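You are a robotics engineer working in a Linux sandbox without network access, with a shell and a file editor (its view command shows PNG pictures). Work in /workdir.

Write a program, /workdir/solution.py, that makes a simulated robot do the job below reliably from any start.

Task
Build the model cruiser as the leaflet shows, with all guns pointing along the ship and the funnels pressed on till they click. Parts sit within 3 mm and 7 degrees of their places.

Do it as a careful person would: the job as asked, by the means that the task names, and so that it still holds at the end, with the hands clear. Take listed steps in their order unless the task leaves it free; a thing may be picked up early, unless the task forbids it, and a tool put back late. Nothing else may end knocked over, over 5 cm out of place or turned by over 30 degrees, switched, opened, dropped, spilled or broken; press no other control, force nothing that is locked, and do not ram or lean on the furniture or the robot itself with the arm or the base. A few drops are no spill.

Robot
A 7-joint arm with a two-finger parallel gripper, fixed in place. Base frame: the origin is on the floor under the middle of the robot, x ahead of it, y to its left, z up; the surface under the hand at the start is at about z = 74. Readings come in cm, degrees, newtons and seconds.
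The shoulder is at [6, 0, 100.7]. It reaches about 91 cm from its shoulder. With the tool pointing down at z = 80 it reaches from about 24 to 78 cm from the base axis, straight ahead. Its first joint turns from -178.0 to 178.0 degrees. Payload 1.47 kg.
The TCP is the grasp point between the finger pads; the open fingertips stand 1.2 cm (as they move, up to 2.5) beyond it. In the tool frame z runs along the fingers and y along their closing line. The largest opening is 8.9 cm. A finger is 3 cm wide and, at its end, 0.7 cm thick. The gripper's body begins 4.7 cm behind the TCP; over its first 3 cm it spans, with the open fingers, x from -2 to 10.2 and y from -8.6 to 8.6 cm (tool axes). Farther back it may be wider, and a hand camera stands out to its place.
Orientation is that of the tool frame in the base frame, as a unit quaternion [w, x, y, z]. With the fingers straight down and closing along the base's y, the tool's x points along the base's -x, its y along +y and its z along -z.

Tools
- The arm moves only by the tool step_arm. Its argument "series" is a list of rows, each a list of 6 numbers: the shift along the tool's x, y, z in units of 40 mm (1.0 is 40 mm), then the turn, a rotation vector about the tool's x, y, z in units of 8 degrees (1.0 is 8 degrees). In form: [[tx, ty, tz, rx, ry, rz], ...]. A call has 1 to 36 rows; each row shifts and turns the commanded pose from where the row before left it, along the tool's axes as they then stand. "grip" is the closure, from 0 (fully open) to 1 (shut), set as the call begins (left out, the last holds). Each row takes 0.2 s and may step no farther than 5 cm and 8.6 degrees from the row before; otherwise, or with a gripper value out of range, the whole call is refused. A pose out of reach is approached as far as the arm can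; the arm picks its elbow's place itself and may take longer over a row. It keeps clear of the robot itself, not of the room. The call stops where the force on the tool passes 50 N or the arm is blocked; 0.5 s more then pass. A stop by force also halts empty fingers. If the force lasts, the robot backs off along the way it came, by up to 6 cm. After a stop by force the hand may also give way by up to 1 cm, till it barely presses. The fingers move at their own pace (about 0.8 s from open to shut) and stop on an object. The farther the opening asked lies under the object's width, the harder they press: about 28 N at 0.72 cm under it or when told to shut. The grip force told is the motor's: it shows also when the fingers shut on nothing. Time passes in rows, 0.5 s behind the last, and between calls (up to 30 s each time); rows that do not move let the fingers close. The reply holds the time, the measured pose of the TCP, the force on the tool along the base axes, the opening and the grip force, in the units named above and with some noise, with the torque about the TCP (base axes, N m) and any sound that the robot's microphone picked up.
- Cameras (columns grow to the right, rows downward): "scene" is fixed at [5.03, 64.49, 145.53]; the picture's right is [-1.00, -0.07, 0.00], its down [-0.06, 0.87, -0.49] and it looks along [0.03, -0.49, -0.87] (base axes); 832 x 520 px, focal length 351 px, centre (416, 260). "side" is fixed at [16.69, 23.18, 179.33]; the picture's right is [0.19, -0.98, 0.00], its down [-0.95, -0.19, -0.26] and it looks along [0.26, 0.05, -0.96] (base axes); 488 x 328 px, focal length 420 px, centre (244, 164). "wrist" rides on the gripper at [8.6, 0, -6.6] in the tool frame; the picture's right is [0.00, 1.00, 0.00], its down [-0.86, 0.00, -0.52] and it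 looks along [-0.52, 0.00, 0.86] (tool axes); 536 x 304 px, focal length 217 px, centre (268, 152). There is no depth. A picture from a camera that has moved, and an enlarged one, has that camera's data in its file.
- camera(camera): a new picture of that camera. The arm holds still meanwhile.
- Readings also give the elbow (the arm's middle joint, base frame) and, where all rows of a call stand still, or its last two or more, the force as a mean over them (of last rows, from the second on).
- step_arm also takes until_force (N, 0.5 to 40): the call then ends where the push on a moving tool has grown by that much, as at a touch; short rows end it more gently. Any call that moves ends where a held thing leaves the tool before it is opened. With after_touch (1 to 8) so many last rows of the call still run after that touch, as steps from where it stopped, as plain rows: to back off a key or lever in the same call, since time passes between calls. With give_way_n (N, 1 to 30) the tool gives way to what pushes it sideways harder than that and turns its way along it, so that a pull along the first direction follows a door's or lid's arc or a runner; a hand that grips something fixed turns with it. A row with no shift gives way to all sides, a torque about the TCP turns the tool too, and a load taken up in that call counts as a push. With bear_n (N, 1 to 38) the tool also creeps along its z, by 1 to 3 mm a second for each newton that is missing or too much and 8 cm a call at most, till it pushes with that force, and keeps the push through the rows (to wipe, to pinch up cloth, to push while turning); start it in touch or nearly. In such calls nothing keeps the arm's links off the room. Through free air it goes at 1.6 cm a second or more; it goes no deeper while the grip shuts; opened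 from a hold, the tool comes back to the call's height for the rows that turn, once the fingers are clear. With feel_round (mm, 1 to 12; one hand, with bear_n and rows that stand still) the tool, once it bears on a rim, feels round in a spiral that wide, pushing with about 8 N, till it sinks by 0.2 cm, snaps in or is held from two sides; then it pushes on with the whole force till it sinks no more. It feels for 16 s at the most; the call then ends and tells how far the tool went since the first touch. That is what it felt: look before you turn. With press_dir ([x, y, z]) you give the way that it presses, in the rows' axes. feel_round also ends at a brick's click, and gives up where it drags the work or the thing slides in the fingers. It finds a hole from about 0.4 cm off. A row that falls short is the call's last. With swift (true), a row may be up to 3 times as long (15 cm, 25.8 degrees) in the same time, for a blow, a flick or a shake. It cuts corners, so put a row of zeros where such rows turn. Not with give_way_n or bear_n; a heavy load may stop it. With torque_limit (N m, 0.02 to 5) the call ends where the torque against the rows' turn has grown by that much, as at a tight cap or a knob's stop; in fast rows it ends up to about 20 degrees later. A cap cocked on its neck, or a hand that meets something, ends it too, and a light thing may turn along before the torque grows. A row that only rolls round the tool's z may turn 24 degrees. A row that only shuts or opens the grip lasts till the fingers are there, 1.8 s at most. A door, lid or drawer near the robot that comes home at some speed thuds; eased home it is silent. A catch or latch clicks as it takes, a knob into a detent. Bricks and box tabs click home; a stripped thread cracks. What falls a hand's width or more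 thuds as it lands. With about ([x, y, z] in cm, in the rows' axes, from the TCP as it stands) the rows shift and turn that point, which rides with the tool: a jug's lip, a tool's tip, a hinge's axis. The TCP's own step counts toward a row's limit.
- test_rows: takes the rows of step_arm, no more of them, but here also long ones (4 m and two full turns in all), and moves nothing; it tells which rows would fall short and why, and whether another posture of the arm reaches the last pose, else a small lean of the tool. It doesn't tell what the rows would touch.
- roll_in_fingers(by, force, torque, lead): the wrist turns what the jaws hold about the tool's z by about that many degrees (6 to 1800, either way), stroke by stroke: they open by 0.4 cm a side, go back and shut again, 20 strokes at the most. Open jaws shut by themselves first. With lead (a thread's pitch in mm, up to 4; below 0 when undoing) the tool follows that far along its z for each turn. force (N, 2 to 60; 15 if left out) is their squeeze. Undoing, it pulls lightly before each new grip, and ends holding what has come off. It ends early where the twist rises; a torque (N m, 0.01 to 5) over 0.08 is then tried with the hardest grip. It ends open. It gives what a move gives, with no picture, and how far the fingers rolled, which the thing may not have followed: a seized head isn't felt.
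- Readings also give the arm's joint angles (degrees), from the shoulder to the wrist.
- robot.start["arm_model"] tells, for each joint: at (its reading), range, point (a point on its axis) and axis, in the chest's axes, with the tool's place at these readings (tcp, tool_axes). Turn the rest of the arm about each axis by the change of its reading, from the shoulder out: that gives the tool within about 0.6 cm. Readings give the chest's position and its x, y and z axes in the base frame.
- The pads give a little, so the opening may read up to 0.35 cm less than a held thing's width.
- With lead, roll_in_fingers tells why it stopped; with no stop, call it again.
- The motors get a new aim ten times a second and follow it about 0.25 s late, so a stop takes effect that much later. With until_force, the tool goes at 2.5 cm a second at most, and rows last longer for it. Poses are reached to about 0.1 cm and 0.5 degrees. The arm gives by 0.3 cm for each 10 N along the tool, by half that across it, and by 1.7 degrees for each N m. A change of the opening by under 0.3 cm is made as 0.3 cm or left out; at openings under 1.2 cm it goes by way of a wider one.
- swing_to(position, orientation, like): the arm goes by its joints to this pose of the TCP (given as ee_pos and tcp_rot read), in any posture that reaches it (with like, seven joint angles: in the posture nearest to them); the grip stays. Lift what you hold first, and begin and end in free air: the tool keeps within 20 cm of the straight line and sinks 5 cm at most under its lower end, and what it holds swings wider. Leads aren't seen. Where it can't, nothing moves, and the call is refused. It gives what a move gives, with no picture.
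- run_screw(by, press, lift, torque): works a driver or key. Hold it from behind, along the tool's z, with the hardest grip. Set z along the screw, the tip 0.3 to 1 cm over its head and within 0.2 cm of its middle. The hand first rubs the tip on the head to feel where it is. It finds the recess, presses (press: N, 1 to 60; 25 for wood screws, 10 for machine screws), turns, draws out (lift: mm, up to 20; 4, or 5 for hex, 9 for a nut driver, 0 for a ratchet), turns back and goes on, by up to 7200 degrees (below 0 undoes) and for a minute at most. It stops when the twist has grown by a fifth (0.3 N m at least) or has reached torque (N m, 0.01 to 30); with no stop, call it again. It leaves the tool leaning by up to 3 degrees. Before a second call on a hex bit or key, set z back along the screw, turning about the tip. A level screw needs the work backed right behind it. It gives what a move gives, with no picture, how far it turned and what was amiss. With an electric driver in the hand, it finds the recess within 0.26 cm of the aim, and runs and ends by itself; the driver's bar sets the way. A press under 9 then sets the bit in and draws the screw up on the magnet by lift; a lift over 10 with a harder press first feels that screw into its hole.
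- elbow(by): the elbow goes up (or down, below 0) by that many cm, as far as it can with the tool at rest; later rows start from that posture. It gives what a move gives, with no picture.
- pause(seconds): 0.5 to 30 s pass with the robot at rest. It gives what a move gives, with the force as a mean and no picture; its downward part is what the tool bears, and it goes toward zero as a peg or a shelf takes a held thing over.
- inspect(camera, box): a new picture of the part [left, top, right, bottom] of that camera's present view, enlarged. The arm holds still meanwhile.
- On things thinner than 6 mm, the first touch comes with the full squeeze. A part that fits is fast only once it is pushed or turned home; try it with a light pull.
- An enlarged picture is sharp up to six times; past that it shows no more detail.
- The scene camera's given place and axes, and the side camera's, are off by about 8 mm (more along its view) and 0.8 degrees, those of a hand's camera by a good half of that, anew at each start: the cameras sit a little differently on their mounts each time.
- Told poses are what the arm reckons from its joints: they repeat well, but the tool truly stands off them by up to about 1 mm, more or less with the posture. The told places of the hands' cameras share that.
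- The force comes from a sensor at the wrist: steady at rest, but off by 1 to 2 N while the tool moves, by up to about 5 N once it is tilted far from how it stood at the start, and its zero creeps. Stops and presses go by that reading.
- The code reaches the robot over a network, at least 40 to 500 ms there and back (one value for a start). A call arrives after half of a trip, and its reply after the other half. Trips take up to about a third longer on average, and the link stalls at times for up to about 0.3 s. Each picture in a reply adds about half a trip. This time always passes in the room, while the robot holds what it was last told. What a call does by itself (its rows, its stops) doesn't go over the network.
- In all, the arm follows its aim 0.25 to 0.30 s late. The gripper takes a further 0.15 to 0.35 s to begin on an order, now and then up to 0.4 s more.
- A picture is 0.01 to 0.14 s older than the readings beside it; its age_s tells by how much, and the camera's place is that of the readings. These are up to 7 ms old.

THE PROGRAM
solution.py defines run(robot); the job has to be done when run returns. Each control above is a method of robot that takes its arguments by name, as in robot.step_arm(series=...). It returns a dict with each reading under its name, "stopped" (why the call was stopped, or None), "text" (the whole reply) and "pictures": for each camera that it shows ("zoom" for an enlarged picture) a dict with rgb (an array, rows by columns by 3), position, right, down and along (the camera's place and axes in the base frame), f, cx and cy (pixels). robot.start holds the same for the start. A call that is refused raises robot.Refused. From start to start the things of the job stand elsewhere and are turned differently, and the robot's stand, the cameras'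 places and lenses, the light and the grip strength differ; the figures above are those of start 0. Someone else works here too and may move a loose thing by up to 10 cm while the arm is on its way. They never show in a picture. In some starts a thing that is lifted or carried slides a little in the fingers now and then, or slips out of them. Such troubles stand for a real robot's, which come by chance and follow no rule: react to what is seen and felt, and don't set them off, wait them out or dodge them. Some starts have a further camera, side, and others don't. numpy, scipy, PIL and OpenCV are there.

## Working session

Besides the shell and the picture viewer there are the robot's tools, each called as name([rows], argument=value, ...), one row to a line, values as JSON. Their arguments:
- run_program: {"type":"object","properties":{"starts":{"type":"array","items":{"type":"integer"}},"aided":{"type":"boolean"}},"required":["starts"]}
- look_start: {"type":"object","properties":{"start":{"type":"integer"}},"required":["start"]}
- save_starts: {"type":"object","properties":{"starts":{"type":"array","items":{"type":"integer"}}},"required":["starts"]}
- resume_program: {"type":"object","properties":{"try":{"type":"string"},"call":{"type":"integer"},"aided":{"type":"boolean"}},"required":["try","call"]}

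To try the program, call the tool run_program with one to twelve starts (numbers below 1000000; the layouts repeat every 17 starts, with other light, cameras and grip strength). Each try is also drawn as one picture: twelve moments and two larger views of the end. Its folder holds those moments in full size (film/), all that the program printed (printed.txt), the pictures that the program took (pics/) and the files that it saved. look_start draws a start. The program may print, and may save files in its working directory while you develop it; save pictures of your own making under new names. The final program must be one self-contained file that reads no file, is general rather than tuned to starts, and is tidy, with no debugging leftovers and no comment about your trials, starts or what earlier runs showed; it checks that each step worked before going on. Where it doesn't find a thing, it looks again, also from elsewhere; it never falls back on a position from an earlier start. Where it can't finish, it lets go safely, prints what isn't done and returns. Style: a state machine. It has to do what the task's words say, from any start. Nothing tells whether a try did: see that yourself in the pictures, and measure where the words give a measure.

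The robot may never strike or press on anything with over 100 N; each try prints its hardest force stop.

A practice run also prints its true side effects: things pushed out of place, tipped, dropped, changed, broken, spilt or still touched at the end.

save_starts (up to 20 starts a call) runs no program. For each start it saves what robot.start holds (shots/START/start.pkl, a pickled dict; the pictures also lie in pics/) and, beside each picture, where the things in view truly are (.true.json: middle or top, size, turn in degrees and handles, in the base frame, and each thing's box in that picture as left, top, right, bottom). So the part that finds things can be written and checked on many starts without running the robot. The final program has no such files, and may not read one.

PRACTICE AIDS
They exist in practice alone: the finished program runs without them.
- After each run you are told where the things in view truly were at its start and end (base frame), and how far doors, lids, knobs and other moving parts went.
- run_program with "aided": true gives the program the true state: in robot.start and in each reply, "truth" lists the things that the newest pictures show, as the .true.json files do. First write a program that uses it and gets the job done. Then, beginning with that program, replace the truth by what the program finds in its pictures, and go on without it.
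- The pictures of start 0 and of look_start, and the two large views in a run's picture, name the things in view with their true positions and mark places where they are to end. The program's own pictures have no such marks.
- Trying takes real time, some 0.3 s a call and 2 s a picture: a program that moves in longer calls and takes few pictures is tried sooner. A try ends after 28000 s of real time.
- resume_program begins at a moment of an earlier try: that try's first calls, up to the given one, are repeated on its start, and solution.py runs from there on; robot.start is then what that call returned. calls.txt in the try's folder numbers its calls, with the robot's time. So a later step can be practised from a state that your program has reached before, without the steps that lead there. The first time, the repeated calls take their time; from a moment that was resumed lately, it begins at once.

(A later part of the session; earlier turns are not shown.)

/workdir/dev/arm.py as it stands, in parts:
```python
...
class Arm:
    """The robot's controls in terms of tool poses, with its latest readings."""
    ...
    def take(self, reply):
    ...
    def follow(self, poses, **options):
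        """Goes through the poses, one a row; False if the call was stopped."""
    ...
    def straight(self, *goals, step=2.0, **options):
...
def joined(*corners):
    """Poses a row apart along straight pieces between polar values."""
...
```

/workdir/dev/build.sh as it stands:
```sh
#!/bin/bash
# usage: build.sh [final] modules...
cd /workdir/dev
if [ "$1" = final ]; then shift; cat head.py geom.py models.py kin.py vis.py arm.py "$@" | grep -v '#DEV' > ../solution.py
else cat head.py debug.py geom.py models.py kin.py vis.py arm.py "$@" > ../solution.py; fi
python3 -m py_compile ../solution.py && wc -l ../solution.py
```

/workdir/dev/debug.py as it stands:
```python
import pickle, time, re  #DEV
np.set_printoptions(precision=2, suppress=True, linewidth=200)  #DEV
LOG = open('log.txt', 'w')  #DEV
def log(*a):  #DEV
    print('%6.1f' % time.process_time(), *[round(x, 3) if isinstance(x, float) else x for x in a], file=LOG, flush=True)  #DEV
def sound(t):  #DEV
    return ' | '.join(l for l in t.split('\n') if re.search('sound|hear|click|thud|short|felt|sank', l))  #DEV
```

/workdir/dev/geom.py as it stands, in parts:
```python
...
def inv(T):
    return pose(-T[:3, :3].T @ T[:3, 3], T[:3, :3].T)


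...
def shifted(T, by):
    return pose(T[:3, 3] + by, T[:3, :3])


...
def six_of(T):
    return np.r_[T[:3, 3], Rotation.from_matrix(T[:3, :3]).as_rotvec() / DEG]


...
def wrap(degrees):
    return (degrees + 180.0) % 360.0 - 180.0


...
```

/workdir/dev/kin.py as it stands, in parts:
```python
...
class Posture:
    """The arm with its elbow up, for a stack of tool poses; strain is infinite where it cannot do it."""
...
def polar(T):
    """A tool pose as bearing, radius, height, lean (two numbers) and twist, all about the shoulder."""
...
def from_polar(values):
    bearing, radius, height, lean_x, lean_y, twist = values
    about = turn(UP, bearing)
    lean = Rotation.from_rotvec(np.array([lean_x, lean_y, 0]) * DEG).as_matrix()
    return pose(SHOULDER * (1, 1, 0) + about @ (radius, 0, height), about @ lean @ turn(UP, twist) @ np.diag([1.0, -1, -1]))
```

run_program(starts=[0,1,2,3])

```text
start 0: the program ran to its end; ended at 34 s after 23 calls; force stops 0; side effects: none; picture: runs/009_start0/film.png
truly, at the start (base frame, cm): cruiser hull middle [47.2, 46.6, 78.3], turned -45.0 degrees; small turret middle [23.2, 65.5, 74.7], turned -143.0 degrees; small turret middle [32.9, 24.4, 74.7], turned -87.0 degrees; small turret middle [73.5, 36.1, 74.7], turned -130.0 degrees; small turret middle [50.6, 5.7, 74.7], turned -49.0 degrees; twin turret middle [29.1, 52.1, 74.8], turned 128.0 degrees; lifeboat middle [15.1, 45.4, 74.7], turned 131.0 degrees; twin turret middle [63.3, 18.4, 74.8], turned 140.0 degrees; lifeboat middle [57.6, 6.8, 74.7], turned 34.0 degrees; deckhouse middle [37.4, 35.0, 75.4], turned -31.0 degrees; bridge middle [19.7, 61.0, 75.0], turned -136.0 degrees; wheelhouse middle [24.3, 35.0, 74.9], turned 135.0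 degrees; mast middle [50.8, 20.2, 80.5], turned -44.0 degrees; lookout tub middle [66.3, 12.1, 74.6], turned 41.0 degrees; mast middle [54.2, 23.7, 80.5], turned -44.0 degrees; lookout tub middle [40.7, 64.9, 74.6], turned -130.0 degrees
truly, at the end (base frame, cm): cruiser hull middle [47.2, 46.6, 78.3], turned -45.0 degrees; small turret middle [23.2, 65.5, 74.7], turned -143.0 degrees; small turret middle [32.9, 24.4, 74.7], turned -87.0 degrees; small turret middle [73.5, 36.1, 74.7], turned -130.0 degrees; small turret middle [50.6, 5.7, 74.7], turned -49.0 degrees; twin turret middle [29.1, 52.1, 74.8], turned 128.0 degrees; lifeboat middle [15.1, 45.4, 74.7], turned 131.0 degrees; twin turret middle [63.3, 18.4, 74.8], turned 140.0 degrees; lifeboat middle [57.6, 6.8, 74.7], turned 34.0 degrees; deckhouse middle [37.4, 35.0, 75.4], turned -31.0 degrees; bridge middle [19.7, 61.0, 75.0], turned -136.0 degrees; wheelhouse middle [24.3, 35.0, 74.9], turned 135.0 degrees; mast middle [50.8, 20.2, 80.5], turned -44.0 degrees; lookout tub middle [66.3, 12.1, 74.6], turned 41.0 degrees; mast middle [54.2, 23.7, 80.5], turned -44.0 degrees; lookout tub middle [40.7, 64.9, 74.6], turned -130.0 degrees
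0.719524621963501 0.0 [ 47.  47.  81.   0.   0. -45.]
35.83397674560547 2.878886963

start 1: the program ran to its end; ended at 29 s after 22 calls; force stops 0; side effects: none; picture: runs/009_start1/film.png
truly, at the start (base frame, cm): cruiser hull middle [46.4, 63.5, 78.3], turned -48.0 degrees; small turret middle [25.5, 50.3, 74.7], turned 36.0 degrees; small turret middle [15.9, 52.3, 74.7], turned -85.0 degrees; small turret middle [70.4, 42.5, 74.7], turned 159.0 degrees; small turret middle [67.0, 29.5, 74.7], turned -130.0 degrees; twin turret middle [16.0, 68.4, 74.8], turned -43.0 degrees; lifeboat middle [30.0, 45.5, 74.7], turned -84.0 degrees; twin turret middle [53.3, 37.3, 74.8], turned 102.0 degrees; lifeboat middle [39.2, 41.4, 74.7], turned 128.0 degrees; deckhouse middle [42.1, 51.8, 75.4], turned -36.0 degrees; bridge middle [10.9, 64.6, 75.0], turned -79.0 degrees; wheelhouse middle [21.9, 53.8, 74.9], turned 21.0 degrees; mast middle [59.9, 31.2, 80.5], turned -45.0 degrees; lookout tub middle [18.3, 59.4, 74.6], turned 61.0 degrees; mast middle [63.3, 34.6, 80.5], turned -45.0 degrees; lookout tub middle [22.2, 63.3, 74.6], turned -99.0 degrees
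truly, at the end (base frame, cm): cruiser hull middle [46.4, 63.5, 78.3], turned -48.0 degrees; small turret middle [25.5, 50.3, 74.7], turned 36.0 degrees; small turret middle [15.9, 52.3, 74.7], turned -85.0 degrees; small turret middle [70.4, 42.5, 74.7], turned 159.0 degrees; small turret middle [67.0, 29.5, 74.7], turned -130.0 degrees; twin turret middle [16.0, 68.4, 74.8], turned -43.0 degrees; lifeboat middle [30.0, 45.5, 74.7], turned -84.0 degrees; twin turret middle [53.3, 37.3, 74.8], turned 102.0 degrees; lifeboat middle [39.2, 41.4, 74.7], turned 128.0 degrees; deckhouse middle [42.1, 51.8, 75.4], turned -36.0 degrees; bridge middle [10.9, 64.6, 75.0], turned -79.0 degrees; wheelhouse middle [21.9, 53.8, 74.9], turned 21.0 degrees; mast middle [59.9, 31.2, 80.5], turned -45.0 degrees; lookout tub middle [18.3, 59.4, 74.6], turned 61.0 degrees; mast middle [63.3, 34.6, 80.5], turned -45.0 degrees; lookout tub middle [22.2, 63.3, 74.6], turned -99.0 degrees
0.7122904062271118 0.0 [ 46.  64.  81.   0.   0. -48.]
34.29245710372925 2.859532233

start 2: the program ran to its end; ended at 48 s after 22 calls; force stops 0; side effects: none; picture: runs/009_start2/film.png
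truly, at the start (base frame, cm): cruiser hull middle [55.2, 47.4, 78.3], turned -44.0 degrees; small turret middle [24.6, 49.7, 74.7], turned 83.0 degrees; small turret middle [43.7, 73.6, 74.7], turned 17.0 degrees; small turret middle [41.0, 38.5, 74.7], turned -50.0 degrees; small turret middle [60.6, 6.4, 74.7], turned 147.0 degrees; twin turret middle [31.7, 45.1, 74.8], turned -130.0 degrees; lifeboat middle [44.7, 32.5, 74.7], turned -109.0 degrees; twin turret middle [80.1, 22.8, 74.8], turned -65.0 degrees; lifeboat middle [61.4, 25.3, 74.7], turned -101.0 degrees; deckhouse middle [49.6, 38.7, 75.4], turned -39.0 degrees; bridge middle [27.7, 63.6, 75.0], turned -3.0 degrees; wheelhouse middle [41.3, 24.1, 74.9], turned -6.0 degrees; mast middle [65.2, 16.5, 80.5], turned -50.0 degrees; lookout tub middle [57.7, 13.1, 74.6], turned 116.0 degrees; mast middle [68.9, 19.6, 80.5], turned -50.0 degrees; lookout tub middle [30.9, 51.7, 74.6], turned 40.0 degrees
truly, at the end (base frame, cm): cruiser hull middle [55.2, 47.4, 78.3], turned -44.0 degrees; small turret middle [24.6, 49.7, 74.7], turned 83.0 degrees; small turret middle [43.7, 73.6, 74.7], turned 17.0 degrees; small turret middle [41.0, 38.5, 74.7], turned -50.0 degrees; small turret middle [60.6, 6.4, 74.7], turned 147.0 degrees; twin turret middle [31.7, 45.1, 74.8], turned -130.0 degrees; lifeboat middle [44.7, 32.5, 74.7], turned -109.0 degrees; twin turret middle [80.1, 22.8, 74.8], turned -65.0 degrees; lifeboat middle [61.4, 25.3, 74.7], turned -101.0 degrees; deckhouse middle [49.6, 38.7, 75.4], turned -39.0 degrees; bridge middle [27.7, 63.6, 75.0], turned -3.0 degrees; wheelhouse middle [41.3, 24.1, 74.9], turned -6.0 degrees; mast middle [65.2, 16.5, 80.5], turned -50.0 degrees; lookout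 tub middle [57.7, 13.1, 74.6], turned 116.0 degrees; mast middle [68.9, 19.6, 80.5], turned -50.0 degrees; lookout tub middle [30.9, 51.7, 74.6], turned 40.0 degrees
0.6835590600967407 0.0 [ 55.  47.  81.   0.   0. -45.]
43.308374881744385 2.745272984

start 3: the program ran to its end; ended at 44 s after 22 calls; force stops 0; side effects: none; picture: runs/009_start3/film.png
truly, at the start (base frame, cm): cruiser hull middle [51.3, 48.8, 78.3], turned -45.0 degrees; small turret middle [27.2, 52.1, 74.7], turned -173.0 degrees; small turret middle [23.7, 46.1, 74.7], turned -38.0 degrees; small turret middle [47.2, 22.2, 74.7], turned 26.0 degrees; small turret middle [81.4, 26.3, 74.7], turned 164.0 degrees; twin turret middle [21.2, 60.0, 74.8], turned 128.0 degrees; lifeboat middle [37.6, 25.6, 74.7], turned -6.0 degrees; twin turret middle [70.7, 16.6, 74.8], turned 115.0 degrees; lifeboat middle [25.9, 38.3, 74.7], turned -23.0 degrees; deckhouse middle [42.8, 43.3, 75.4], turned -42.0 degrees; bridge middle [14.7, 52.2, 75.0], turned 129.0 degrees; wheelhouse middle [31.6, 40.2, 74.9], turned 91.0 degrees; mast middle [61.4, 19.4, 80.5], turned -41.0 degrees; lookout tub middle [36.6, 37.9, 74.6], turned -109.0 degrees; mast middle [64.5, 23.0, 80.5], turned -41.0 degrees; lookout tub middle [30.3, 48.0, 74.6], turned -124.0 degrees
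truly, at the end (base frame, cm): cruiser hull middle [51.3, 48.8, 78.3], turned -45.0 degrees; small turret middle [27.2, 52.1, 74.7], turned -173.0 degrees; small turret middle [23.7, 46.1, 74.7], turned -38.0 degrees; small turret middle [47.2, 22.2, 74.7], turned 26.0 degrees; small turret middle [81.4, 26.3, 74.7], turned 164.0 degrees; twin turret middle [21.2, 60.0, 74.8], turned 128.0 degrees; lifeboat middle [37.6, 25.6, 74.7], turned -6.0 degrees; twin turret middle [70.7, 16.6, 74.8], turned 115.0 degrees; lifeboat middle [25.9, 38.3, 74.7], turned -23.0 degrees; deckhouse middle [42.8, 43.3, 75.4], turned -42.0 degrees; bridge middle [14.7, 52.2, 75.0], turned 129.0 degrees; wheelhouse middle [31.6, 40.2, 74.9], turned 91.0 degrees; mast middle [61.4, 19.4, 80.5], turned -41.0 degrees; lookout tub middle [36.6, 37.9, 74.6], turned -109.0 degrees; mast middle [64.5, 23.0, 80.5], turned -41.0 degrees; lookout tub middle [30.3, 48.0, 74.6], turned -124.0 degrees
0.7256382703781128 0.0 [ 51.   49.5  81.    0.    0.  -45. ]
41.50081205368042 2.787273513
```

```bash
cd /workdir; ls runs; cat runs/*_start0/log.txt
```

```text
002_start1
003_start0
004_start0
005_start0
006_start0
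007_start0
008_start0
009_start0
009_start1
009_start2
009_start3
   0.5    . [ 51.24   4.7  102.93] w 8.88 0.1 F [0. 0. 0.] j [  95.  -30.  -74.  110.  -29.   80. -151.]  
   2.2    . [ 42.19  39.7  109.28] w 8.88 0.0 F [ 0.1 -0.2  0. ] j [ 85. -10. -35. 115.  -9.  48.   6.]  
   2.2 want [ 42.22  39.71 109.3 ] [[ 48.  -8.   0. 115.  -0.  48.   0.]] [0.] [45.35]
   2.2    . [ 42.21  39.68 109.31] w 8.88 0.0 F [-0.1 -0.1  0. ] j [ 85. -10. -35. 115.  -9.  48.   6.]  
   2.7    . [ 27.41  58.47 104.85] w 8.88 0.0 F [ 0.2 -0.5 -0.2] j [ 97.  16. -28.  91.  -1.  56.  27.]  
   2.7 want [ 27.33  58.44 104.86] [[ 73.  14.   0.  91. -11.  57.  32.]] [0.] [53.69]
   2.7    . [ 13.17  44.37 104.86] w 8.88 0.1 F [ 0.  -0.2  0. ] j [107. -18. -18. 126. -23.  59.  54.]  
   2.7 want [ 13.18  44.3  104.86] [[ 86. -18.   0. 127. -16.  57.  49.]] [0.] [40.23]
   2.8    . [ 29.41  27.96 104.83] w 8.88 0.1 F [ 0.3 -0.1  0. ] j [ 93. -46. -31. 142. -33.  64.  32.]  
   2.8 want [ 29.45  28.03 104.86] [[ 51. -38.   0. 144.  -3.  55.   7.]] [0.] [32.47]
   2.8    . [ 45.7   11.76 104.84] w 8.88 0.1 F [ 0.2 -0.1  0.3] j [ 86. -54. -53. 131. -42.  68.   4.]  
   2.8 want [ 45.71  11.77 104.86] [[ 11. -26.   0. 134.  13.  56. -40.]] [0.] [37.]
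   2.8    . [ 59.86  25.94 104.9 ] w 8.88 0.1 F [ 0.2 -0.2 -0.2] j [137. -36. -94.  97. -38.  62.   4.]  
   2.8 want [ 59.85  25.91 104.86] [[ 23.   9.   0.  99.   9.  54. -26.]] [0.] [51.19]
   2.8    . [ 43.61  42.15 104.86] w 8.88 0.0 F [ 0.3 -0.2  0.1] j [149. -25. -88. 106. -35.  58.  27.]  
   2.8 want [ 43.59  42.17 104.86] [[ 49.   2.   0. 108.  -2.  50.   5.]] [0.] [47.83]
   2.8    . [ 41.59  47.74 103.75] w 8.88 0.0 F [-0.1 -0.3 -0.1] j [175. -44. -92.  89. -53.  80.  70.]  out of reach, approached as far as the arm can: row 7 (row 7: joint 1 at its end (1 is at the shoulder); short by 0.6 cm and 3.0 degrees)
   2.8 want [ 36.54  57.24 101.65] [[ 65.  43.   0.  47.  -8.  92. 104.]] [0.74] [63.46]
   2.8    . [ 42.26  47.39 103.74] w 8.88 0.1 F [ 0.1 -0.1  0. ] j [175. -44. -93.  88. -53.  80.  71.]  out of reach, approached as far as the arm can: row 2 (row 2: joint 1 at its end (1 is at the shoulder); short by 0.6 cm and 3.0 degrees)
   2.8 want [ 55.44  39.28 101.65] [[ 41.  36.   0.  58.  -8.  88. 105.]] [0.03] [61.89]
   2.9    . [ 46.78  44.89 103.25] w 8.88 0.1 F [ 0.   0.  -0.1] j [175. -49. -94.  81. -53.  85.  31.]  out of reach, approached as far as the arm can: row 7 (row 7: joint 1 at its end (1 is at the shoulder); short by 0.3 cm and 3.0 degrees)
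   2.9 want [ 57.4   36.68 101.65] [[  33.   36.    0.   58.    8.   88. -105.]] [0.03] [61.89]
   2.9    . [ 46.77  44.97 103.25] w 8.88 0.1 F [ 0.1 -0.3  0.1] j [175. -49. -93.  81. -53.  85.  29.]  out of reach, approached as far as the arm can: row 2 (row 2: joint 1 at its end (1 is at the shoulder); short by 0.4 cm and 3.0 degrees)
   2.9 want [ 39.36  55.64 101.65] [[  56.   43.    0.   47.    8.   92. -104.]] [0.74] [63.46]
```

```bash
cd /workdir && cut -c1-190 runs/009_start1/log.txt; echo; cut -c1-190 runs/009_start2/log.txt; cat runs/009_start0/calls.txt | head
```

```text
   0.5    . [ 35.79  39.62 109.62] w 8.88 0.0 F [0. 0. 0.] j [  53.    4.    0.   91.    0.   85. -127.]  
   2.2    . [ 42.34  57.37 109.35] w 8.88 0.1 F [-0.3 -1.1 -0.2] j [61. 20. -4. 79.  2. 54. -1.]  
   2.2 want [ 42.31  57.38 109.3 ] [[58. 21.  0. 79. -0. 54.  0.]] [0.] [57.26]
   2.7    . [ 33.57  69.74 106.35] w 8.88 0.1 F [ 0.1 -1.1 -0.9] j [72. 57. -9. 21.  1. 82. 21.]  out of reach, approached as far as the arm can: row 7 (row 7: the arm is stretched; short by
   2.7 want [ 26.95  76.45 104.86] [[ 78.  59.   0.  23. -12.  82.  36.]] [inf] [69.74]
   2.7    . [ 12.17  63.07 104.94] w 8.88 0.0 F [ 0.4 -1.1 -0.1] j [ 97.  20.  -9.  83. -13.  64.  51.]  
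   2.7 want [ 12.09  63.07 104.86] [[ 89.  20.   0.  83. -16.  64.  53.]] [0.] [56.28]
   2.7    . [ 27.39  45.96 104.76] w 8.88 0.1 F [ 0.  -0.7 -0.2] j [ 84.  -8. -15. 118. -13.  53.  34.]  
   2.7 want [ 27.48  45.98 104.86] [[ 68.  -8.   0. 118. -11.  52.  32.]] [0.] [43.8]
   2.8    . [ 42.92  28.9  104.89] w 8.88 0.0 F [-0.1 -1.1  0. ] j [ 76. -21. -35. 127. -15.  51.   7.]  
   2.8 want [ 42.87  28.88 104.86] [[ 37. -17.   0. 128.   2.  50.  -6.]] [0.] [39.89]
   2.8    . [ 57.73  42.27 104.92] w 8.88 0.1 F [ 0.1 -0.9 -0.2] j [ 68.  27. -39.  80.  22.  59. -15.]  
   2.8 want [ 57.73  42.27 104.86] [[39. 23.  0. 81.  1. 57. -4.]] [0.] [56.9]
   2.8    . [ 42.26  59.26 104.91] w 8.88 0.0 F [-0.2 -1.2 -0.2] j [ 85.  34. -37.  69.  17.  63.   9.]  
   2.8 want [ 42.34  59.36 104.86] [[60. 30.  0. 69. -7. 62. 21.]] [0.] [59.8]
   2.8    . [ 40.73  63.9  103.8 ] w 8.88 0.0 F [ 0.1 -0.7  0. ] j [ 70.  59. -32.  22.  23.  88.  39.]  out of reach, approached as far as the arm can: row 6 (row 6: the arm is stretched; s
   2.8 want [ 35.92  74.56 101.65] [[ 71.  61.   0.  23.  -8.  98. 103.]] [inf] [77.82]
   2.8    . [ 41.18  63.59 103.79] w 8.88 0.1 F [ 0.2 -0.6 -0.4] j [ 69.  60. -33.  20.  23.  90.  41.]  out of reach, approached as far as the arm can: row 2 (row 2: the arm is stretched; s
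   2.8 want [ 53.68  55.64 101.65] [[ 52.  59.   0.  23.  -8. 100. 103.]] [inf] [71.2]
   2.8    . [ 41.53  63.23 103.57] w 8.88 0.0 F [ 0.  -0.1 -0.3] j [ 68.  57. -24.  25.  15.  87.  38.]  out of reach, approached as far as the arm can: row 2 (row 2: the arm is stretched; s
   2.8 want [ 56.1   53.47 101.65] [[  44.   59.    0.   23.    8.  100. -103.]] [inf] [71.2]
   2.8    . [ 41.46  63.17 103.55] w 8.88 0.1 F [-0.1 -0.6 -0.2] j [ 67.  59. -24.  20.  15.  90.  36.]  out of reach, approached as far as the arm can: row 2 (row 2: the arm is stretched; s
   2.9 want [ 38.91  73.29 101.65] [[  63.   61.    0.   23.    8.   98. -103.]] [inf] [77.82]

   0.4    . [ 17.84  33.25 110.36] w 8.88 0.0 F [0. 0. 0.] j [  71.  -24.   -1.  118.   -0.   86. -109.]  
   2.1    . [ 49.43  42.52 109.32] w 8.88 0.1 F [0.4 0.3 0.2] j [48.  6. -4. 99.  1. 50. -1.]  
   2.1 want [ 49.4   42.52 109.3 ] [[44.  5.  0. 99. -0. 49.  0.]] [0.] [51.1]
   2.6    . [ 35.42  58.56 104.87] w 8.88 0.1 F [-0.2  0.5  0.2] j [65. 21.  0. 83. -8. 57. 24.]  
   2.6 want [ 35.33  58.44 104.86] [[65. 20.  0. 83. -8. 58. 24.]] [0.] [56.1]
   2.6    . [ 21.15  44.26 104.79] w 8.88 0.1 F [0.1 0.3 0.1] j [ 69. -15.   5. 125. -11.  53.  35.]  
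   2.6 want [ 21.18  44.3  104.86] [[ 75. -15.   0. 125. -12.  53.  36.]] [0.] [40.89]
   2.6    . [ 37.44  28.03 104.86] w 8.88 0.0 F [-0.1  0.4  0.2] j [ 61. -28. -17. 135. -10.  52.   4.]  
   2.6 want [ 37.45  28.03 104.86] [[ 41. -26.   0. 135.   2.  51.  -5.]] [0.] [36.31]
   2.6    . [ 53.83  11.85 104.88] w 8.88 0.1 F [-0.1  0.5  0.5] j [ 59. -14. -45. 120.   1.  53. -32.]  
   2.6 want [ 53.71  11.77 104.86] [[  9. -10.   0. 120.  14.  55. -42.]] [0.] [43.14]
   2.7    . [ 67.86  25.93 104.83] w 8.88 0.1 F [0.1 0.2 0.6] j [ 51.  31. -44.  76.  34.  66. -41.]  
   2.7 want [ 67.85  25.91 104.86] [[ 20.  25.   0.  77.   9.  60. -28.]] [0.] [57.82]
   2.7    . [ 51.55  42.24 104.78] w 8.88 0.1 F [0.  0.3 0.3] j [ 82.  18. -46.  94.  17.  55. -13.]  
   2.7 want [ 51.59  42.17 104.86] [[43. 13.  0. 95.  1. 53. -3.]] [0.] [52.7]
   2.7    . [ 46.06  54.91 102.17] w 8.88 0.0 F [0.2 0.3 0.2] j [ 65.  58. -39.  24.  27. 100.  80.]  out of reach, approached as far as the arm can: row 15 (row 15: the arm is stretched; sh
   2.7 want [ 44.65  57.36 101.65] [[ 59.  57.   0.  23.  -8. 101. 103.]] [inf] [67.39]
   2.7    . [ 48.27  53.17 101.96] w 8.88 0.1 F [0.1 0.3 0.2] j [ 60.  56. -25.  26.  14.  98.  84.]  out of reach, approached as far as the arm can: row 3 (row 3: the arm is stretched; shor
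   2.7 want [ 63.55  39.32 101.65] [[ 37.  58.   0.  23.  -8. 101. 103.]] [inf] [67.88]
   2.7    . [ 49.72  51.99 101.9 ] w 8.88 0.0 F [0.2 0.4 0.1] j [ 56.  57. -20.  23.  12.  99.  70.]  out of reach, approached as far as the arm can: row 4 (row 4: the arm is stretched; shor
   2.7 want [ 65.32  36.6  101.65] [[  29.   58.    0.   23.    8.  101. -103.]] [inf] [67.88]
   2.7    . [ 49.38  52.32 101.78] w 8.88 0.1 F [0.4 0.6 0.2] j [ 55.  57. -15.  23.   8.  99.  50.]  out of reach, approached as far as the arm can: row 5 (row 5: the arm is stretched; shor
   2.7 want [ 47.3   55.49 101.65] [[  50.   57.    0.   23.    8.  101. -103.]] [inf] [67.39]
1 8.3 s step_arm
2 9.3 s elbow
3 9.4 s camera
4 12.8 s step_arm
5 12.9 s inspect
6 15.4 s step_arm
7 15.5 s inspect
8 18.2 s step_arm
9 18.3 s inspect
10 21.6 s step_arm
```

```bash
cd /workdir && cat > dev/e3.py <<'E'
def run(robot):
    arm = Arm(robot)
    def go(T):
        a = polar(arm.pose); a[5] = -arm.joints[6] + wrap(a[5] + arm.joints[6]); b = polar(T)
        m = a.copy(); m[2] = max(a[2], b[2])
        arm.follow([from_polar(v) for v in joined(a, m, b)]); log('want', T[:3,3], Posture(T).joints.round(), Posture(T).elbow)
    def swing(T):
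        q = Rotation.from_matrix(T[:3,:3]).as_quat()
        r = robot.swing_to(position=T[:3,3].tolist(), orientation=[q[3],q[0],q[1],q[2]], like=Posture(T).joints[0].tolist()); arm.take(r); log('swing', r['t'], r['text'][:150].replace('\n',' '))
    def elbow():
        r = robot.elbow(by=20); arm.take(r); log('elbow', r['t'], r['elbow'], r['text'][:150].replace('\n',' '))
    go(from_polar([45, 62, 100, 0, 0, 90])); elbow(); elbow(); swing(arm.pose)
    for b, r, tw in ((10, 38, -90), (80, 40, 140), (50, 32, -150), (20, 55, 160)):
        go(from_polar([b, r, 92, 0, 0, tw])); go(from_polar([b, r, 88, 0, 0, tw]))
        go(from_polar([45, 64, 96, 0, 0, 90])); elbow()
    go(from_polar([10, 38, 95, 0, 0, 0])); swing(arm.pose)
    for tw in (120, 150, 165, 173): go(from_polar([45, 60, 96, 0, 0, tw]))
    go(from_polar([45, 60, 96, 0, 0, 90]))
    for lx, ly in ((45, 0), (-45, 0), (0, 45), (0, -45), (30,-30)): go(from_polar([45, 58, 98, lx, ly, 60]))
    T = from_polar([45, 64, 96, 0, 0, 90]); go(T)
    for d in ((0,0,0),(0,0,0),(0,0,0),(.05,0,0),(.05,0,0),(.05,.03,0),(.05,.03,0),(.05,.03,-1),(.05,.03,-1),(.05,.03,-1)):
        G = shifted(T, d); arm.straight(G); log('left', six_of(inv(arm.pose) @ G).round(2).tolist())
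E
dev/build.sh e3.py
```

```text
771 ../solution.py
```

run_program(starts=[0])

```text
start 0: the program ran to its end; ended at 113 s after 44 calls; force stops 0; side effects: none; picture: runs/010_start0/film.png
truly, at the start (base frame, cm): cruiser hull middle [47.2, 46.6, 78.3], turned -45.0 degrees; small turret middle [23.2, 65.5, 74.7], turned -143.0 degrees; small turret middle [32.9, 24.4, 74.7], turned -87.0 degrees; small turret middle [73.5, 36.1, 74.7], turned -130.0 degrees; small turret middle [50.6, 5.7, 74.7], turned -49.0 degrees; twin turret middle [29.1, 52.1, 74.8], turned 128.0 degrees; lifeboat middle [15.1, 45.4, 74.7], turned 131.0 degrees; twin turret middle [63.3, 18.4, 74.8], turned 140.0 degrees; lifeboat middle [57.6, 6.8, 74.7], turned 34.0 degrees; deckhouse middle [37.4, 35.0, 75.4], turned -31.0 degrees; bridge middle [19.7, 61.0, 75.0], turned -136.0 degrees; wheelhouse middle [24.3, 35.0, 74.9], turned 135.0 degrees; mast middle [50.8, 20.2, 80.5], turned -44.0 degrees; lookout tub middle [66.3, 12.1, 74.6], turned 41.0 degrees; mast middle [54.2, 23.7, 80.5], turned -44.0 degrees; lookout tub middle [40.7, 64.9, 74.6], turned -130.0 degrees
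truly, at the end (base frame, cm): cruiser hull middle [47.2, 46.6, 78.3], turned -45.0 degrees; small turret middle [23.2, 65.5, 74.7], turned -143.0 degrees; small turret middle [32.9, 24.4, 74.7], turned -87.0 degrees; small turret middle [73.5, 36.1, 74.7], turned -130.0 degrees; small turret middle [50.6, 5.7, 74.7], turned -49.0 degrees; twin turret middle [29.1, 52.1, 74.8], turned 128.0 degrees; lifeboat middle [15.1, 45.4, 74.7], turned 131.0 degrees; twin turret middle [63.3, 18.4, 74.8], turned 140.0 degrees; lifeboat middle [57.6, 6.8, 74.7], turned 34.0 degrees; deckhouse middle [37.4, 35.0, 75.4], turned -31.0 degrees; bridge middle [19.7, 61.0, 75.0], turned -136.0 degrees; wheelhouse middle [24.3, 35.0, 74.9], turned 135.0 degrees; mast middle [50.8, 20.2, 80.5], turned -44.0 degrees; lookout tub middle [66.3, 12.1, 74.6], turned 41.0 degrees; mast middle [54.2, 23.7, 80.5], turned -44.0 degrees; lookout tub middle [40.7, 64.9, 74.6], turned -130.0 degrees
```

```bash
cd /workdir && cut -c8-215 runs/010_start0/log.txt | sed 's/ w 8.88.*F [^j]*j/ j/'
```

```text
   . [ 51.24   4.7  102.93] j [  95.  -30.  -74.  110.  -29.   80. -151.]  
   . [49.81 43.85 99.92] j [ 61.  32. -23.  70.  12.  80. -97.]  
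want [ 49.84  43.84 100.  ] [[ 45.  30.   0.  70.  -0.  79. -90.]] [[ 19.65  13.65 123.35]]
   . [49.85 43.82 99.91] j [ 61.  32. -23.  70.  12.  80. -97.]  
elbow 6.1 [17.39, 16.08, 122.99] t: 6.1 ee_pos: [49.85, 43.82, 99.91] tcp_rot: [-0.001, 0.383, 0.924, 0.0] wrist_force: [0.1, 0.0, -0.1] moment: [-0.01, 0.02, 0.0] gripper_width: 8.88
   . [49.85 43.82 99.91] j [ 61.  32. -23.  70.  12.  80. -97.]  
elbow 7.0 [17.39, 16.08, 122.99] t: 7.0 ee_pos: [49.85, 43.82, 99.91] tcp_rot: [-0.001, 0.383, 0.924, 0.0] wrist_force: [0.1, 0.0, 0.1] moment: [-0.01, 0.01, 0.0] gripper_width: 8.88 
   . [49.86 43.83 99.91] j [ 44.  30.   2.  70.  -1.  80. -90.]  
swing 8.4 t: 8.4 ee_pos: [49.86, 43.83, 99.91] tcp_rot: [0.0, 0.383, 0.924, -0.002] wrist_force: [0.2, -0.2, 0.2] moment: [0.04, 0.02, 0.0] gripper_width: 8.88 
   . [43.38  6.62 91.81] j [ 30. -15. -20. 140.  -6.  54.  94.]  
want [43.42  6.6  92.  ] [[ 10. -14.   0. 140.   0.  54.  90.]] [[  4.11  -0.33 130.4 ]]
   . [43.49  6.61 88.05] j [ 30. -10. -20. 143.  -5.  47.  94.]  
want [43.42  6.6  88.  ] [[ 10. -10.   0. 143.  -0.  47.  90.]] [[  6.12   0.02 130.47]]
   . [51.2  45.27 96.  ] j [ 42.  35.   4.  69.  -3.  76. -89.]  
want [51.25 45.25 96.  ] [[ 45.  36.   0.  69.  -0.  76. -90.]] [[ 21.06  15.06 121.5 ]]
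   . [51.22 45.23 95.99] j [ 42.  35.   4.  69.  -3.  76. -88.]  
elbow 25.4 [21.49, 14.5, 121.59] t: 25.4 ee_pos: [51.22, 45.23, 95.99] tcp_rot: [0.0, 0.384, 0.924, 0.001] wrist_force: [0.0, -0.1, 0.0] moment: [0.02, 0.0, 0.0] gripper_width: 8.88 g
   . [12.95 39.34 91.85] j [  56.  -11.   23.  136.    5.   54. -144.]  
want [12.95 39.39 92.  ] [[  80.  -10.    0.  136.    0.   54. -140.]] [[  6.02   0.1  130.47]]
   . [13.   39.39 87.98] j [  56.   -7.   24.  139.    4.   47. -143.]  
want [12.95 39.39 88.  ] [[  80.   -6.    0.  139.    0.   47. -140.]] [[  6.36   2.05 130.39]]
   . [51.29 45.04 95.93] j [ 42.  36.   4.  68.  -2.  76. -89.]  
want [51.25 45.25 96.  ] [[ 45.  36.   0.  69.  -0.  76. -90.]] [[ 21.06  15.06 121.5 ]]
   . [51.27 45.04 95.92] j [ 42.  36.   4.  69.  -2.  76. -89.]  
elbow 36.9 [21.49, 14.6, 121.49] t: 36.9 ee_pos: [51.27, 45.04, 95.92] tcp_rot: [-0.002, 0.384, 0.924, -0.003] wrist_force: [0.0, -0.2, 0.0] moment: [0.03, 0.0, -0.01] gripper_width: 
   . [26.54 24.58 91.91] j [ 48. -27.   2. 151.   1.  56. 150.]  
want [26.57 24.51 92.  ] [[ 50. -27.   0. 150.   0.  56. 150.]] [[  0.61  -6.42 129.26]]
   . [26.56 24.54 87.9 ] j [ 48. -22.   2. 154.   1.  48. 149.]  
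want [26.57 24.51 88.  ] [[ 50. -22.   0. 154.   0.  48. 150.]] [[  1.98  -4.79 129.8 ]]
   . [49.52 44.3  96.02] j [ 46.  31.   0.  76.   0.  74. -75.]  
   . [51.28 45.17 95.98] j [ 43.  35.   2.  69.  -1.  76. -89.]  
want [51.25 45.25 96.  ] [[ 45.  36.   0.  69.  -0.  76. -90.]] [[ 21.06  15.06 121.5 ]]
   . [51.27 45.16 95.99] j [ 43.  35.   2.  69.  -1.  76. -89.]  
elbow 55.8 [21.29, 14.69, 121.61] t: 55.8 ee_pos: [51.27, 45.16, 95.99] tcp_rot: [-0.001, 0.386, 0.923, 0.001] wrist_force: [0.0, -0.3, 0.1] moment: [0.04, 0.0, 0.0] gripper_width: 8.8
   . [57.71 18.86 92.  ] j [  18.   18.    2.  102.   -1.   60. -160.]  
want [57.68 18.81 92.  ] [[  20.   18.    0.  102.   -0.   60. -160.]] [[ 19.01   4.74 127.05]]
   . [57.68 18.75 87.96] j [  18.   20.    2.  106.   -1.   54. -159.]  
want [57.68 18.81 88.  ] [[  20.   20.    0.  105.   -0.   54. -160.]] [[ 20.16   5.15 126.37]]
   . [51.28 45.34 96.02] j [ 44.  36.   2.  68.  -1.  76. -89.]  
want [51.25 45.25 96.  ] [[ 45.  36.   0.  69.  -0.  76. -90.]] [[ 21.06  15.06 121.5 ]]
   . [51.32 45.31 96.03] j [ 43.  36.   2.  68.  -1.  76. -90.]  
elbow 65.3 [21.4, 14.9, 121.4] t: 65.3 ee_pos: [51.32, 45.31, 96.03] tcp_rot: [-0.002, 0.383, 0.924, 0.001] wrist_force: [0.1, -0.2, -0.1] moment: [0.03, 0.01, -0.01] gripper_width:
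   . [43.41  6.65 95.14] j [ 30. -17. -18. 136.  -6.  60.   6.]  
want [43.42  6.6  95.  ] [[ 10. -16.   0. 136.   0.  60.   0.]] [[  2.98  -0.53 130.31]]
   . [43.41  6.66 95.17] j [ 10. -16.   0. 137.   0.  60.   0.]  
swing 71.0 t: 71.0 ee_pos: [43.41, 6.66, 95.17] tcp_rot: [0.0, 0.996, 0.086, 0.003] wrist_force: [0.2, 0.0, 0.0] moment: [0.0, 0.02, -0.01] gripper_width: 8.88 g
   . [48.48 42.4  95.99] j [  30.   27.   20.   83.  -10.   72. -114.]  
want [48.43 42.43 96.  ] [[  45.   26.    0.   84.    0.   71. -120.]] [[ 18.39  12.39 124.76]]
   . [48.47 42.38 96.06] j [  26.   28.   25.   84.  -12.   71. -143.]  
want [48.43 42.43 96.  ] [[  45.   26.    0.   84.    0.   71. -150.]] [[ 18.39  12.39 124.76]]
   . [48.37 42.38 95.89] j [  24.   28.   28.   84.  -13.   71. -157.]  
want [48.43 42.43 96.  ] [[  45.   26.    0.   84.    0.   71. -165.]] [[ 18.39  12.39 124.76]]
   . [48.48 42.46 96.07] j [  23.   29.   29.   83.  -15.   72. -164.]  
want [48.43 42.43 96.  ] [[  45.   26.    0.   84.    0.   71. -173.]] [[ 18.39  12.39 124.76]]
   . [48.35 42.41 95.93] j [ 32.  27.  17.  84.  -8.  71. -85.]  
want [48.43 42.43 96.  ] [[ 45.  26.   0.  84.   0.  71. -90.]] [[ 18.39  12.39 124.76]]
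   . [47.01 41.1  98.08] j [ 14.  30.  19.  84.  35.  81. -83.]  
want [47.01 41.01 98.  ] [[ 29.  29.   0.  84.  43.  85. -87.]] [[ 22.47   9.01 123.8 ]]
   . [47.1  40.93 97.94] j [ 57.  29.   6.  84. -45.  86. -32.]  
want [47.01 41.01 98.  ] [[ 61.  29.   0.  84. -43.  85. -33.]] [[ 15.01  16.47 123.8 ]]
   . [46.96 41.   97.94] j [ 53.  60.   4.  24. -23. 122. -57.]  out of reach, approached as far as the arm can: row 10 (row 10: the arm is stretched; short by 0.1 cm and 7.0 deg
want [47.01 41.01 98.  ] [[ 45.  64.   0.  23.  -0. 138. -60.]] [[ 26.23  20.23 108.92]]
   . [46.99 40.99 97.99] j [ 32.   2.  13. 135.  -5.  -2. -56.]  
want [47.01 41.01 98.  ] [[ 45.   2.   0. 135.  -0.   1. -60.]] [[ 10.34   4.34 129.83]]
   . [47.1  40.9  98.11] j [  18.    7.   19.  118.   52.   40. -105.]  
want [47.01 41.01 98.  ] [[  36.    7.    0.  117.   55.   42. -106.]] [[ 13.05   5.17 129.15]]
   . [51.17 45.28 95.98] j [ 37.  36.  12.  69.  -7.  76. -86.]  
want [51.25 45.25 96.  ] [[ 45.  36.   0.  69.  -0.  76. -90.]] [[ 21.06  15.06 121.5 ]]
   . [51.24 45.3  95.92] j [ 38.  36.  12.  68.  -7.  76. -86.]  
left [-0.04, -0.02, -0.08, -0.06, 0.15, -0.18]
   . [51.27 45.2  96.07] j [ 37.  36.  12.  68.  -7.  76. -86.]  
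left [0.05, 0.03, 0.07, -0.02, 0.26, 0.33]
   . [51.26 45.3  95.91] j [ 37.  36.  12.  68.  -7.  76. -86.]  
left [-0.03, -0.04, -0.09, -0.07, -0.47, -0.28]
   . [51.29 45.25 96.05] j [ 37.  36.  12.  68.  -7.  76. -86.]  
left [-0.01, 0.01, 0.05, -0.02, 0.26, 0.33]
   . [51.31 45.25 95.99] j [ 37.  36.  12.  68.  -7.  76. -86.]  
left [0.01, -0.0, -0.01, -0.02, 0.26, -0.28]
   . [51.29 45.32 96.  ] j [ 37.  36.  12.  68.  -7.  76. -87.]  
left [-0.04, -0.01, -0.0, -0.07, -0.47, 0.33]
   . [51.32 45.32 96.06] j [ 38.  36.  12.  68.  -7.  76. -86.]  
left [-0.01, -0.04, 0.06, -0.02, 0.26, -0.28]
   . [51.27 45.25 94.89] j [ 37.  36.  12.  70.  -7.  74. -86.]  
left [0.0, 0.05, -0.11, 0.0, 0.0, -0.03]
   . [51.32 45.23 95.04] j [ 37.  36.  12.  70.  -7.  75. -86.]  
left [0.05, 0.03, 0.04, 0.11, -0.04, 0.08]
   . [51.29 45.34 95.04] j [ 37.  36.  12.  70.  -7.  75. -86.]  
left [-0.05, -0.03, 0.04, 0.11, -0.04, 0.08]
```

```bash
cd /workdir && cat > dev/e3.py <<'E'
def run(robot):
    arm = Arm(robot)
    def go(T):
        a = polar(arm.pose); a[5] = -arm.joints[6] + wrap(a[5] + arm.joints[6]); b = polar(T)
        m = a.copy(); m[2] = max(a[2], b[2])
        arm.follow([from_polar(v) for v in joined(a, m, b)])
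    T = from_polar([45, 64, 96, 0, 0, 90]); go(T)
    def do(rows, **k):
        r = robot.step_arm(series=(np.array(rows, float) / (4,4,4,8,8,8)).tolist(), **k); arm.take(r); log('X', np.sum(rows, 0), '->', six_of(inv(T) @ arm.pose), arm.joints)
    Z = [0]*6
    for i in range(2): do([Z])
    do([Z]*10)
    for i in range(8): do([[.02,0,0,0,0,0]])
    for i in range(6): do([[-.02,0,0,0,0,0]])
    for i in range(5): do([[0,.03,0,0,0,0]])
    for i in range(4): do([[0,-.03,0,0,0,0]])
    for i in range(5): do([[0,0,0,0,0,.15]])
    for i in range(4): do([[0,0,0,0,0,-.15]])
    for i in range(4): do([[0,0,0,0,.15,0]])
    for i in range(3): do([[0,0,.3,0,0,0]])
    for i in range(2): do([[0,0,-1,0,0,0]]); do([[0,0,1,0,0,0]])
    for i in range(2): do([[0,0,-1,0,0,0]]); do([[0,0,1,0,0,0]], until_force=6)
E
dev/build.sh e3.py
```

```text
771 ../solution.py
```

run_program(starts=[1])

```text
start 1: the program ran to its end; ended at 45 s after 51 calls; force stops 0; side effects: none; picture: runs/011_start1/film.png
truly, at the start (base frame, cm): cruiser hull middle [46.4, 63.5, 78.3], turned -48.0 degrees; small turret middle [25.5, 50.3, 74.7], turned 36.0 degrees; small turret middle [15.9, 52.3, 74.7], turned -85.0 degrees; small turret middle [70.4, 42.5, 74.7], turned 159.0 degrees; small turret middle [67.0, 29.5, 74.7], turned -130.0 degrees; twin turret middle [16.0, 68.4, 74.8], turned -43.0 degrees; lifeboat middle [30.0, 45.5, 74.7], turned -84.0 degrees; twin turret middle [53.3, 37.3, 74.8], turned 102.0 degrees; lifeboat middle [39.2, 41.4, 74.7], turned 128.0 degrees; deckhouse middle [42.1, 51.8, 75.4], turned -36.0 degrees; bridge middle [10.9, 64.6, 75.0], turned -79.0 degrees; wheelhouse middle [21.9, 53.8, 74.9], turned 21.0 degrees;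 mast middle [59.9, 31.2, 80.5], turned -45.0 degrees; lookout tub middle [18.3, 59.4, 74.6], turned 61.0 degrees; mast middle [63.3, 34.6, 80.5], turned -45.0 degrees; lookout tub middle [22.2, 63.3, 74.6], turned -99.0 degrees
truly, at the end (base frame, cm): cruiser hull middle [46.4, 63.5, 78.3], turned -48.0 degrees; small turret middle [25.5, 50.3, 74.7], turned 36.0 degrees; small turret middle [15.9, 52.3, 74.7], turned -85.0 degrees; small turret middle [70.4, 42.5, 74.7], turned 159.0 degrees; small turret middle [67.0, 29.5, 74.7], turned -130.0 degrees; twin turret middle [16.0, 68.4, 74.8], turned -43.0 degrees; lifeboat middle [30.0, 45.5, 74.7], turned -84.0 degrees; twin turret middle [53.3, 37.3, 74.8], turned 102.0 degrees; lifeboat middle [39.2, 41.4, 74.7], turned 128.0 degrees; deckhouse middle [42.1, 51.8, 75.4], turned -36.0 degrees; bridge middle [10.9, 64.6, 75.0], turned -79.0 degrees; wheelhouse middle [21.9, 53.8, 74.9], turned 21.0 degrees; mast middle [59.9, 31.2, 80.5], turned -45.0 degrees; lookout tub middle [18.3, 59.4, 74.6], turned 61.0 degrees; mast middle [63.3, 34.6, 80.5], turned -45.0 degrees; lookout tub middle [22.2, 63.3, 74.6], turned -99.0 degrees
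```

```bash
cd /workdir && grep X runs/011_start1/log.txt | cut -c9-215
```

```text
 [0 0 0 0 0 0] -> [ 0.   -0.02  0.07  0.09  0.21 -0.23] [ 48.1  35.7  -5.   68.4   3.2  76.1 -91.8]
 [0 0 0 0 0 0] -> [ 0.   -0.02  0.07  0.09  0.21 -0.23] [ 48.2  35.7  -5.   68.4   3.2  76.1 -91.8]
 [0 0 0 0 0 0] -> [ 0.   -0.02  0.07  0.09  0.21 -0.23] [ 48.2  35.7  -5.   68.4   3.2  76.1 -91.8]
 [0.02 0.   0.   0.   0.   0.  ] -> [ 0.   -0.02  0.07  0.09  0.21 -0.23] [ 48.2  35.7  -5.   68.4   3.2  76.1 -91.8]
 [0.02 0.   0.   0.   0.   0.  ] -> [ 0.   -0.02  0.07  0.09  0.21 -0.23] [ 48.1  35.7  -5.   68.4   3.2  76.1 -91.8]
 [0.02 0.   0.   0.   0.   0.  ] -> [ 0.   -0.02  0.07  0.09  0.21 -0.23] [ 48.2  35.7  -5.   68.4   3.2  76.1 -91.8]
 [0.02 0.   0.   0.   0.   0.  ] -> [ 0.   -0.02  0.07  0.09  0.21 -0.23] [ 48.2  35.7  -5.   68.4   3.2  76.1 -91.8]
 [0.02 0.   0.   0.   0.   0.  ] -> [ 0.12 -0.01  0.07  0.09  0.21 -0.23] [ 48.2  35.7  -4.9  68.5   3.2  76.1 -91.7]
 [0.02 0.   0.   0.   0.   0.  ] -> [ 0.11 -0.01  0.07  0.09  0.21 -0.23] [ 48.2  35.7  -4.9  68.5   3.2  76.1 -91.7]
 [0.02 0.   0.   0.   0.   0.  ] -> [ 0.11 -0.01  0.07  0.09  0.21 -0.23] [ 48.2  35.7  -4.9  68.5   3.2  76.1 -91.7]
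 [0.02 0.   0.   0.   0.   0.  ] -> [ 0.11 -0.01  0.07  0.09  0.21 -0.23] [ 48.2  35.7  -4.9  68.5   3.2  76.1 -91.7]
 [-0.02  0.    0.    0.    0.    0.  ] -> [ 0.11 -0.01  0.07  0.09  0.21 -0.23] [ 48.2  35.7  -4.9  68.5   3.2  76.1 -91.7]
 [-0.02  0.    0.    0.    0.    0.  ] -> [ 0.11 -0.01  0.07  0.09  0.21 -0.23] [ 48.2  35.7  -4.9  68.5   3.2  76.1 -91.7]
 [-0.02  0.    0.    0.    0.    0.  ] -> [ 0.11 -0.01  0.07  0.09  0.21 -0.23] [ 48.2  35.7  -4.9  68.5   3.2  76.1 -91.7]
 [-0.02  0.    0.    0.    0.    0.  ] -> [ 0.11 -0.01  0.07  0.09  0.21 -0.23] [ 48.2  35.7  -4.9  68.5   3.2  76.1 -91.7]
 [-0.02  0.    0.    0.    0.    0.  ] -> [ 0.11 -0.01  0.07  0.09  0.21 -0.23] [ 48.2  35.7  -4.9  68.5   3.2  76.1 -91.7]
 [-0.02  0.    0.    0.    0.    0.  ] -> [-0.01  0.    0.07  0.09  0.21 -0.23] [ 48.1  35.7  -4.9  68.4   3.2  76.1 -91.8]
 [0.   0.03 0.   0.   0.   0.  ] -> [ 0.01  0.    0.07  0.09  0.21 -0.23] [ 48.1  35.7  -4.9  68.4   3.2  76.1 -91.8]
 [0.   0.03 0.   0.   0.   0.  ] -> [ 0.01  0.06  0.06  0.19  0.17 -0.23] [ 48.1  36.   -4.9  68.    3.2  76.3 -91.8]
 [0.   0.03 0.   0.   0.   0.  ] -> [ 0.02  0.07  0.01  0.09  0.21 -0.23] [ 48.1  35.9  -4.9  68.    3.2  76.3 -91.8]
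 [0.   0.03 0.   0.   0.   0.  ] -> [ 0.01  0.06  0.02  0.09  0.21 -0.23] [ 48.1  35.9  -4.9  68.    3.2  76.3 -91.8]
 [0.   0.03 0.   0.   0.   0.  ] -> [ 0.04  0.17  0.01  0.09  0.21 -0.23] [ 48.1  36.2  -4.9  67.5   3.2  76.5 -91.8]
 [ 0.   -0.03  0.    0.    0.    0.  ] -> [ 0.03  0.16  0.01  0.09  0.21 -0.23] [ 48.1  36.2  -4.9  67.6   3.2  76.5 -91.8]
 [ 0.   -0.03  0.    0.    0.    0.  ] -> [ 0.02  0.07  0.    0.09  0.21 -0.23] [ 48.1  35.9  -4.9  68.    3.2  76.3 -91.8]
 [ 0.   -0.03  0.    0.    0.    0.  ] -> [ 0.02  0.07  0.    0.09  0.21 -0.23] [ 48.1  35.9  -4.9  68.    3.2  76.3 -91.8]
 [ 0.   -0.03  0.    0.    0.    0.  ] -> [ 0.02  0.07  0.    0.09  0.21 -0.23] [ 48.1  35.9  -4.9  68.    3.2  76.3 -91.8]
 [0.   0.   0.   0.   0.   0.15] -> [0.02 0.07 0.   0.09 0.21 0.39] [ 48.1  35.9  -5.   68.    3.2  76.3 -91.3]
 [0.   0.   0.   0.   0.   0.15] -> [0.02 0.07 0.   0.09 0.21 0.28] [ 48.1  35.9  -5.   68.    3.2  76.3 -91.3]
 [0.   0.   0.   0.   0.   0.15] -> [0.02 0.07 0.   0.09 0.21 0.28] [ 48.1  35.9  -5.   68.    3.2  76.3 -91.3]
 [0.   0.   0.   0.   0.   0.15] -> [0.02 0.07 0.   0.09 0.21 0.28] [ 48.1  35.9  -5.   68.    3.2  76.3 -91.3]
 [0.   0.   0.   0.   0.   0.15] -> [0.02 0.07 0.01 0.09 0.21 0.8 ] [ 48.2  35.9  -5.   68.    3.2  76.3 -90.8]
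 [ 0.    0.    0.    0.    0.   -0.15] -> [0.02 0.07 0.01 0.09 0.21 0.8 ] [ 48.2  35.9  -5.   68.    3.2  76.3 -90.8]
 [ 0.    0.    0.    0.    0.   -0.15] -> [0.02 0.07 0.01 0.09 0.21 0.54] [ 48.2  35.9  -5.   68.    3.2  76.3 -91.1]
 [ 0.    0.    0.    0.    0.   -0.15] -> [0.01 0.06 0.01 0.09 0.21 0.28] [ 48.1  35.9  -4.9  68.    3.2  76.3 -91.3]
 [ 0.    0.    0.    0.    0.   -0.15] -> [0.02 0.07 0.01 0.09 0.21 0.28] [ 48.1  35.9  -4.9  68.    3.2  76.3 -91.3]
 [0.   0.   0.   0.   0.15 0.  ] -> [0.01 0.06 0.01 0.09 0.21 0.28] [ 48.1  35.9  -4.9  68.    3.2  76.3 -91.3]
 [0.   0.   0.   0.   0.15 0.  ] -> [0.02 0.07 0.01 0.09 0.21 0.28] [ 48.1  35.9  -4.9  68.    3.2  76.3 -91.3]
 [0.   0.   0.   0.   0.15 0.  ] -> [0.02 0.07 0.01 0.19 0.17 0.28] [ 48.1  35.9  -4.9  68.    3.2  76.3 -91.3]
 [0.   0.   0.   0.   0.15 0.  ] -> [-0.05  0.07  0.    0.26  0.63  0.39] [ 47.8  36.   -4.8  67.8   3.6  76.5 -91.5]
 [0.  0.  0.3 0.  0.  0. ] -> [0.   0.06 0.34 0.31 0.74 0.28] [ 47.8  36.1  -4.7  68.2   3.6  76.1 -91.6]
 [0.  0.  0.3 0.  0.  0. ] -> [0.   0.09 0.61 0.16 0.68 0.28] [ 47.8  36.1  -4.7  68.7   3.6  75.5 -91.6]
 [0.  0.  0.3 0.  0.  0. ] -> [0.01 0.06 0.97 0.31 0.74 0.28] [ 47.8  36.2  -4.7  69.2   3.6  75.1 -91.6]
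 [ 0  0 -1  0  0  0] -> [ 0.01  0.01 -0.02  0.31  0.74  0.28] [ 47.7  36.   -4.6  67.9   3.5  76.5 -91.5]
 [0 0 1 0 0 0] -> [0.01 0.05 0.88 0.16 0.68 0.28] [ 47.7  36.1  -4.5  69.1   3.4  75.1 -91.5]
 [ 0  0 -1  0  0  0] -> [ 0.01  0.   -0.04  0.31  0.74  0.28] [ 47.6  35.9  -4.4  67.9   3.3  76.6 -91.4]
 [0 0 1 0 0 0] -> [0.02 0.04 0.9  0.16 0.68 0.28] [ 47.5  36.1  -4.2  69.2   3.3  75.1 -91.4]
 [ 0  0 -1  0  0  0] -> [ 0.03  0.01 -0.08  0.31  0.74  0.28] [ 47.4  35.9  -4.2  67.9   3.2  76.6 -91.3]
 [0 0 1 0 0 0] -> [0.02 0.03 0.93 0.31 0.74 0.28] [ 47.4  36.   -4.   69.2   3.2  75.1 -91.4]
 [ 0  0 -1  0  0  0] -> [ 0.04 -0.01 -0.06  0.31  0.74  0.28] [ 47.3  35.8  -3.9  68.    3.1  76.5 -91.3]
 [0 0 1 0 0 0] -> [0.04 0.01 0.95 0.31 0.74 0.28] [ 47.3  36.   -3.8  69.3   3.   75.  -91.3]
```

```bash
cd /workdir && python3 - <<'E'
s=open('dev/e3.py').read()
s=s[:s.index('    Z = [0]*6')]+'''    for i in range(6): do([[.23,0,0,0,0,0]])
    for i in range(6): do([[0,-.23,0,0,0,0]])
    for i in range(5): do([[.4,0,0,0,0,0],[-.38,0,0,0,0,0]])
    for i in range(4): do([[0,0,0,0,0,1.3]])
    for i in range(4): do([[0,0,-.5,0,0,0],[.02,0,.5,0,0,0]])
    for i in range(6): do([[0.02,0,0,0,0,0]], until_force=6)
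    for i in range(6): do([[0.02,0,0,0,0,0]], give_way_n=20)
'''
open('dev/e3.py','w').write(s)
E
dev/build.sh e3.py
```

```text
765 ../solution.py
```

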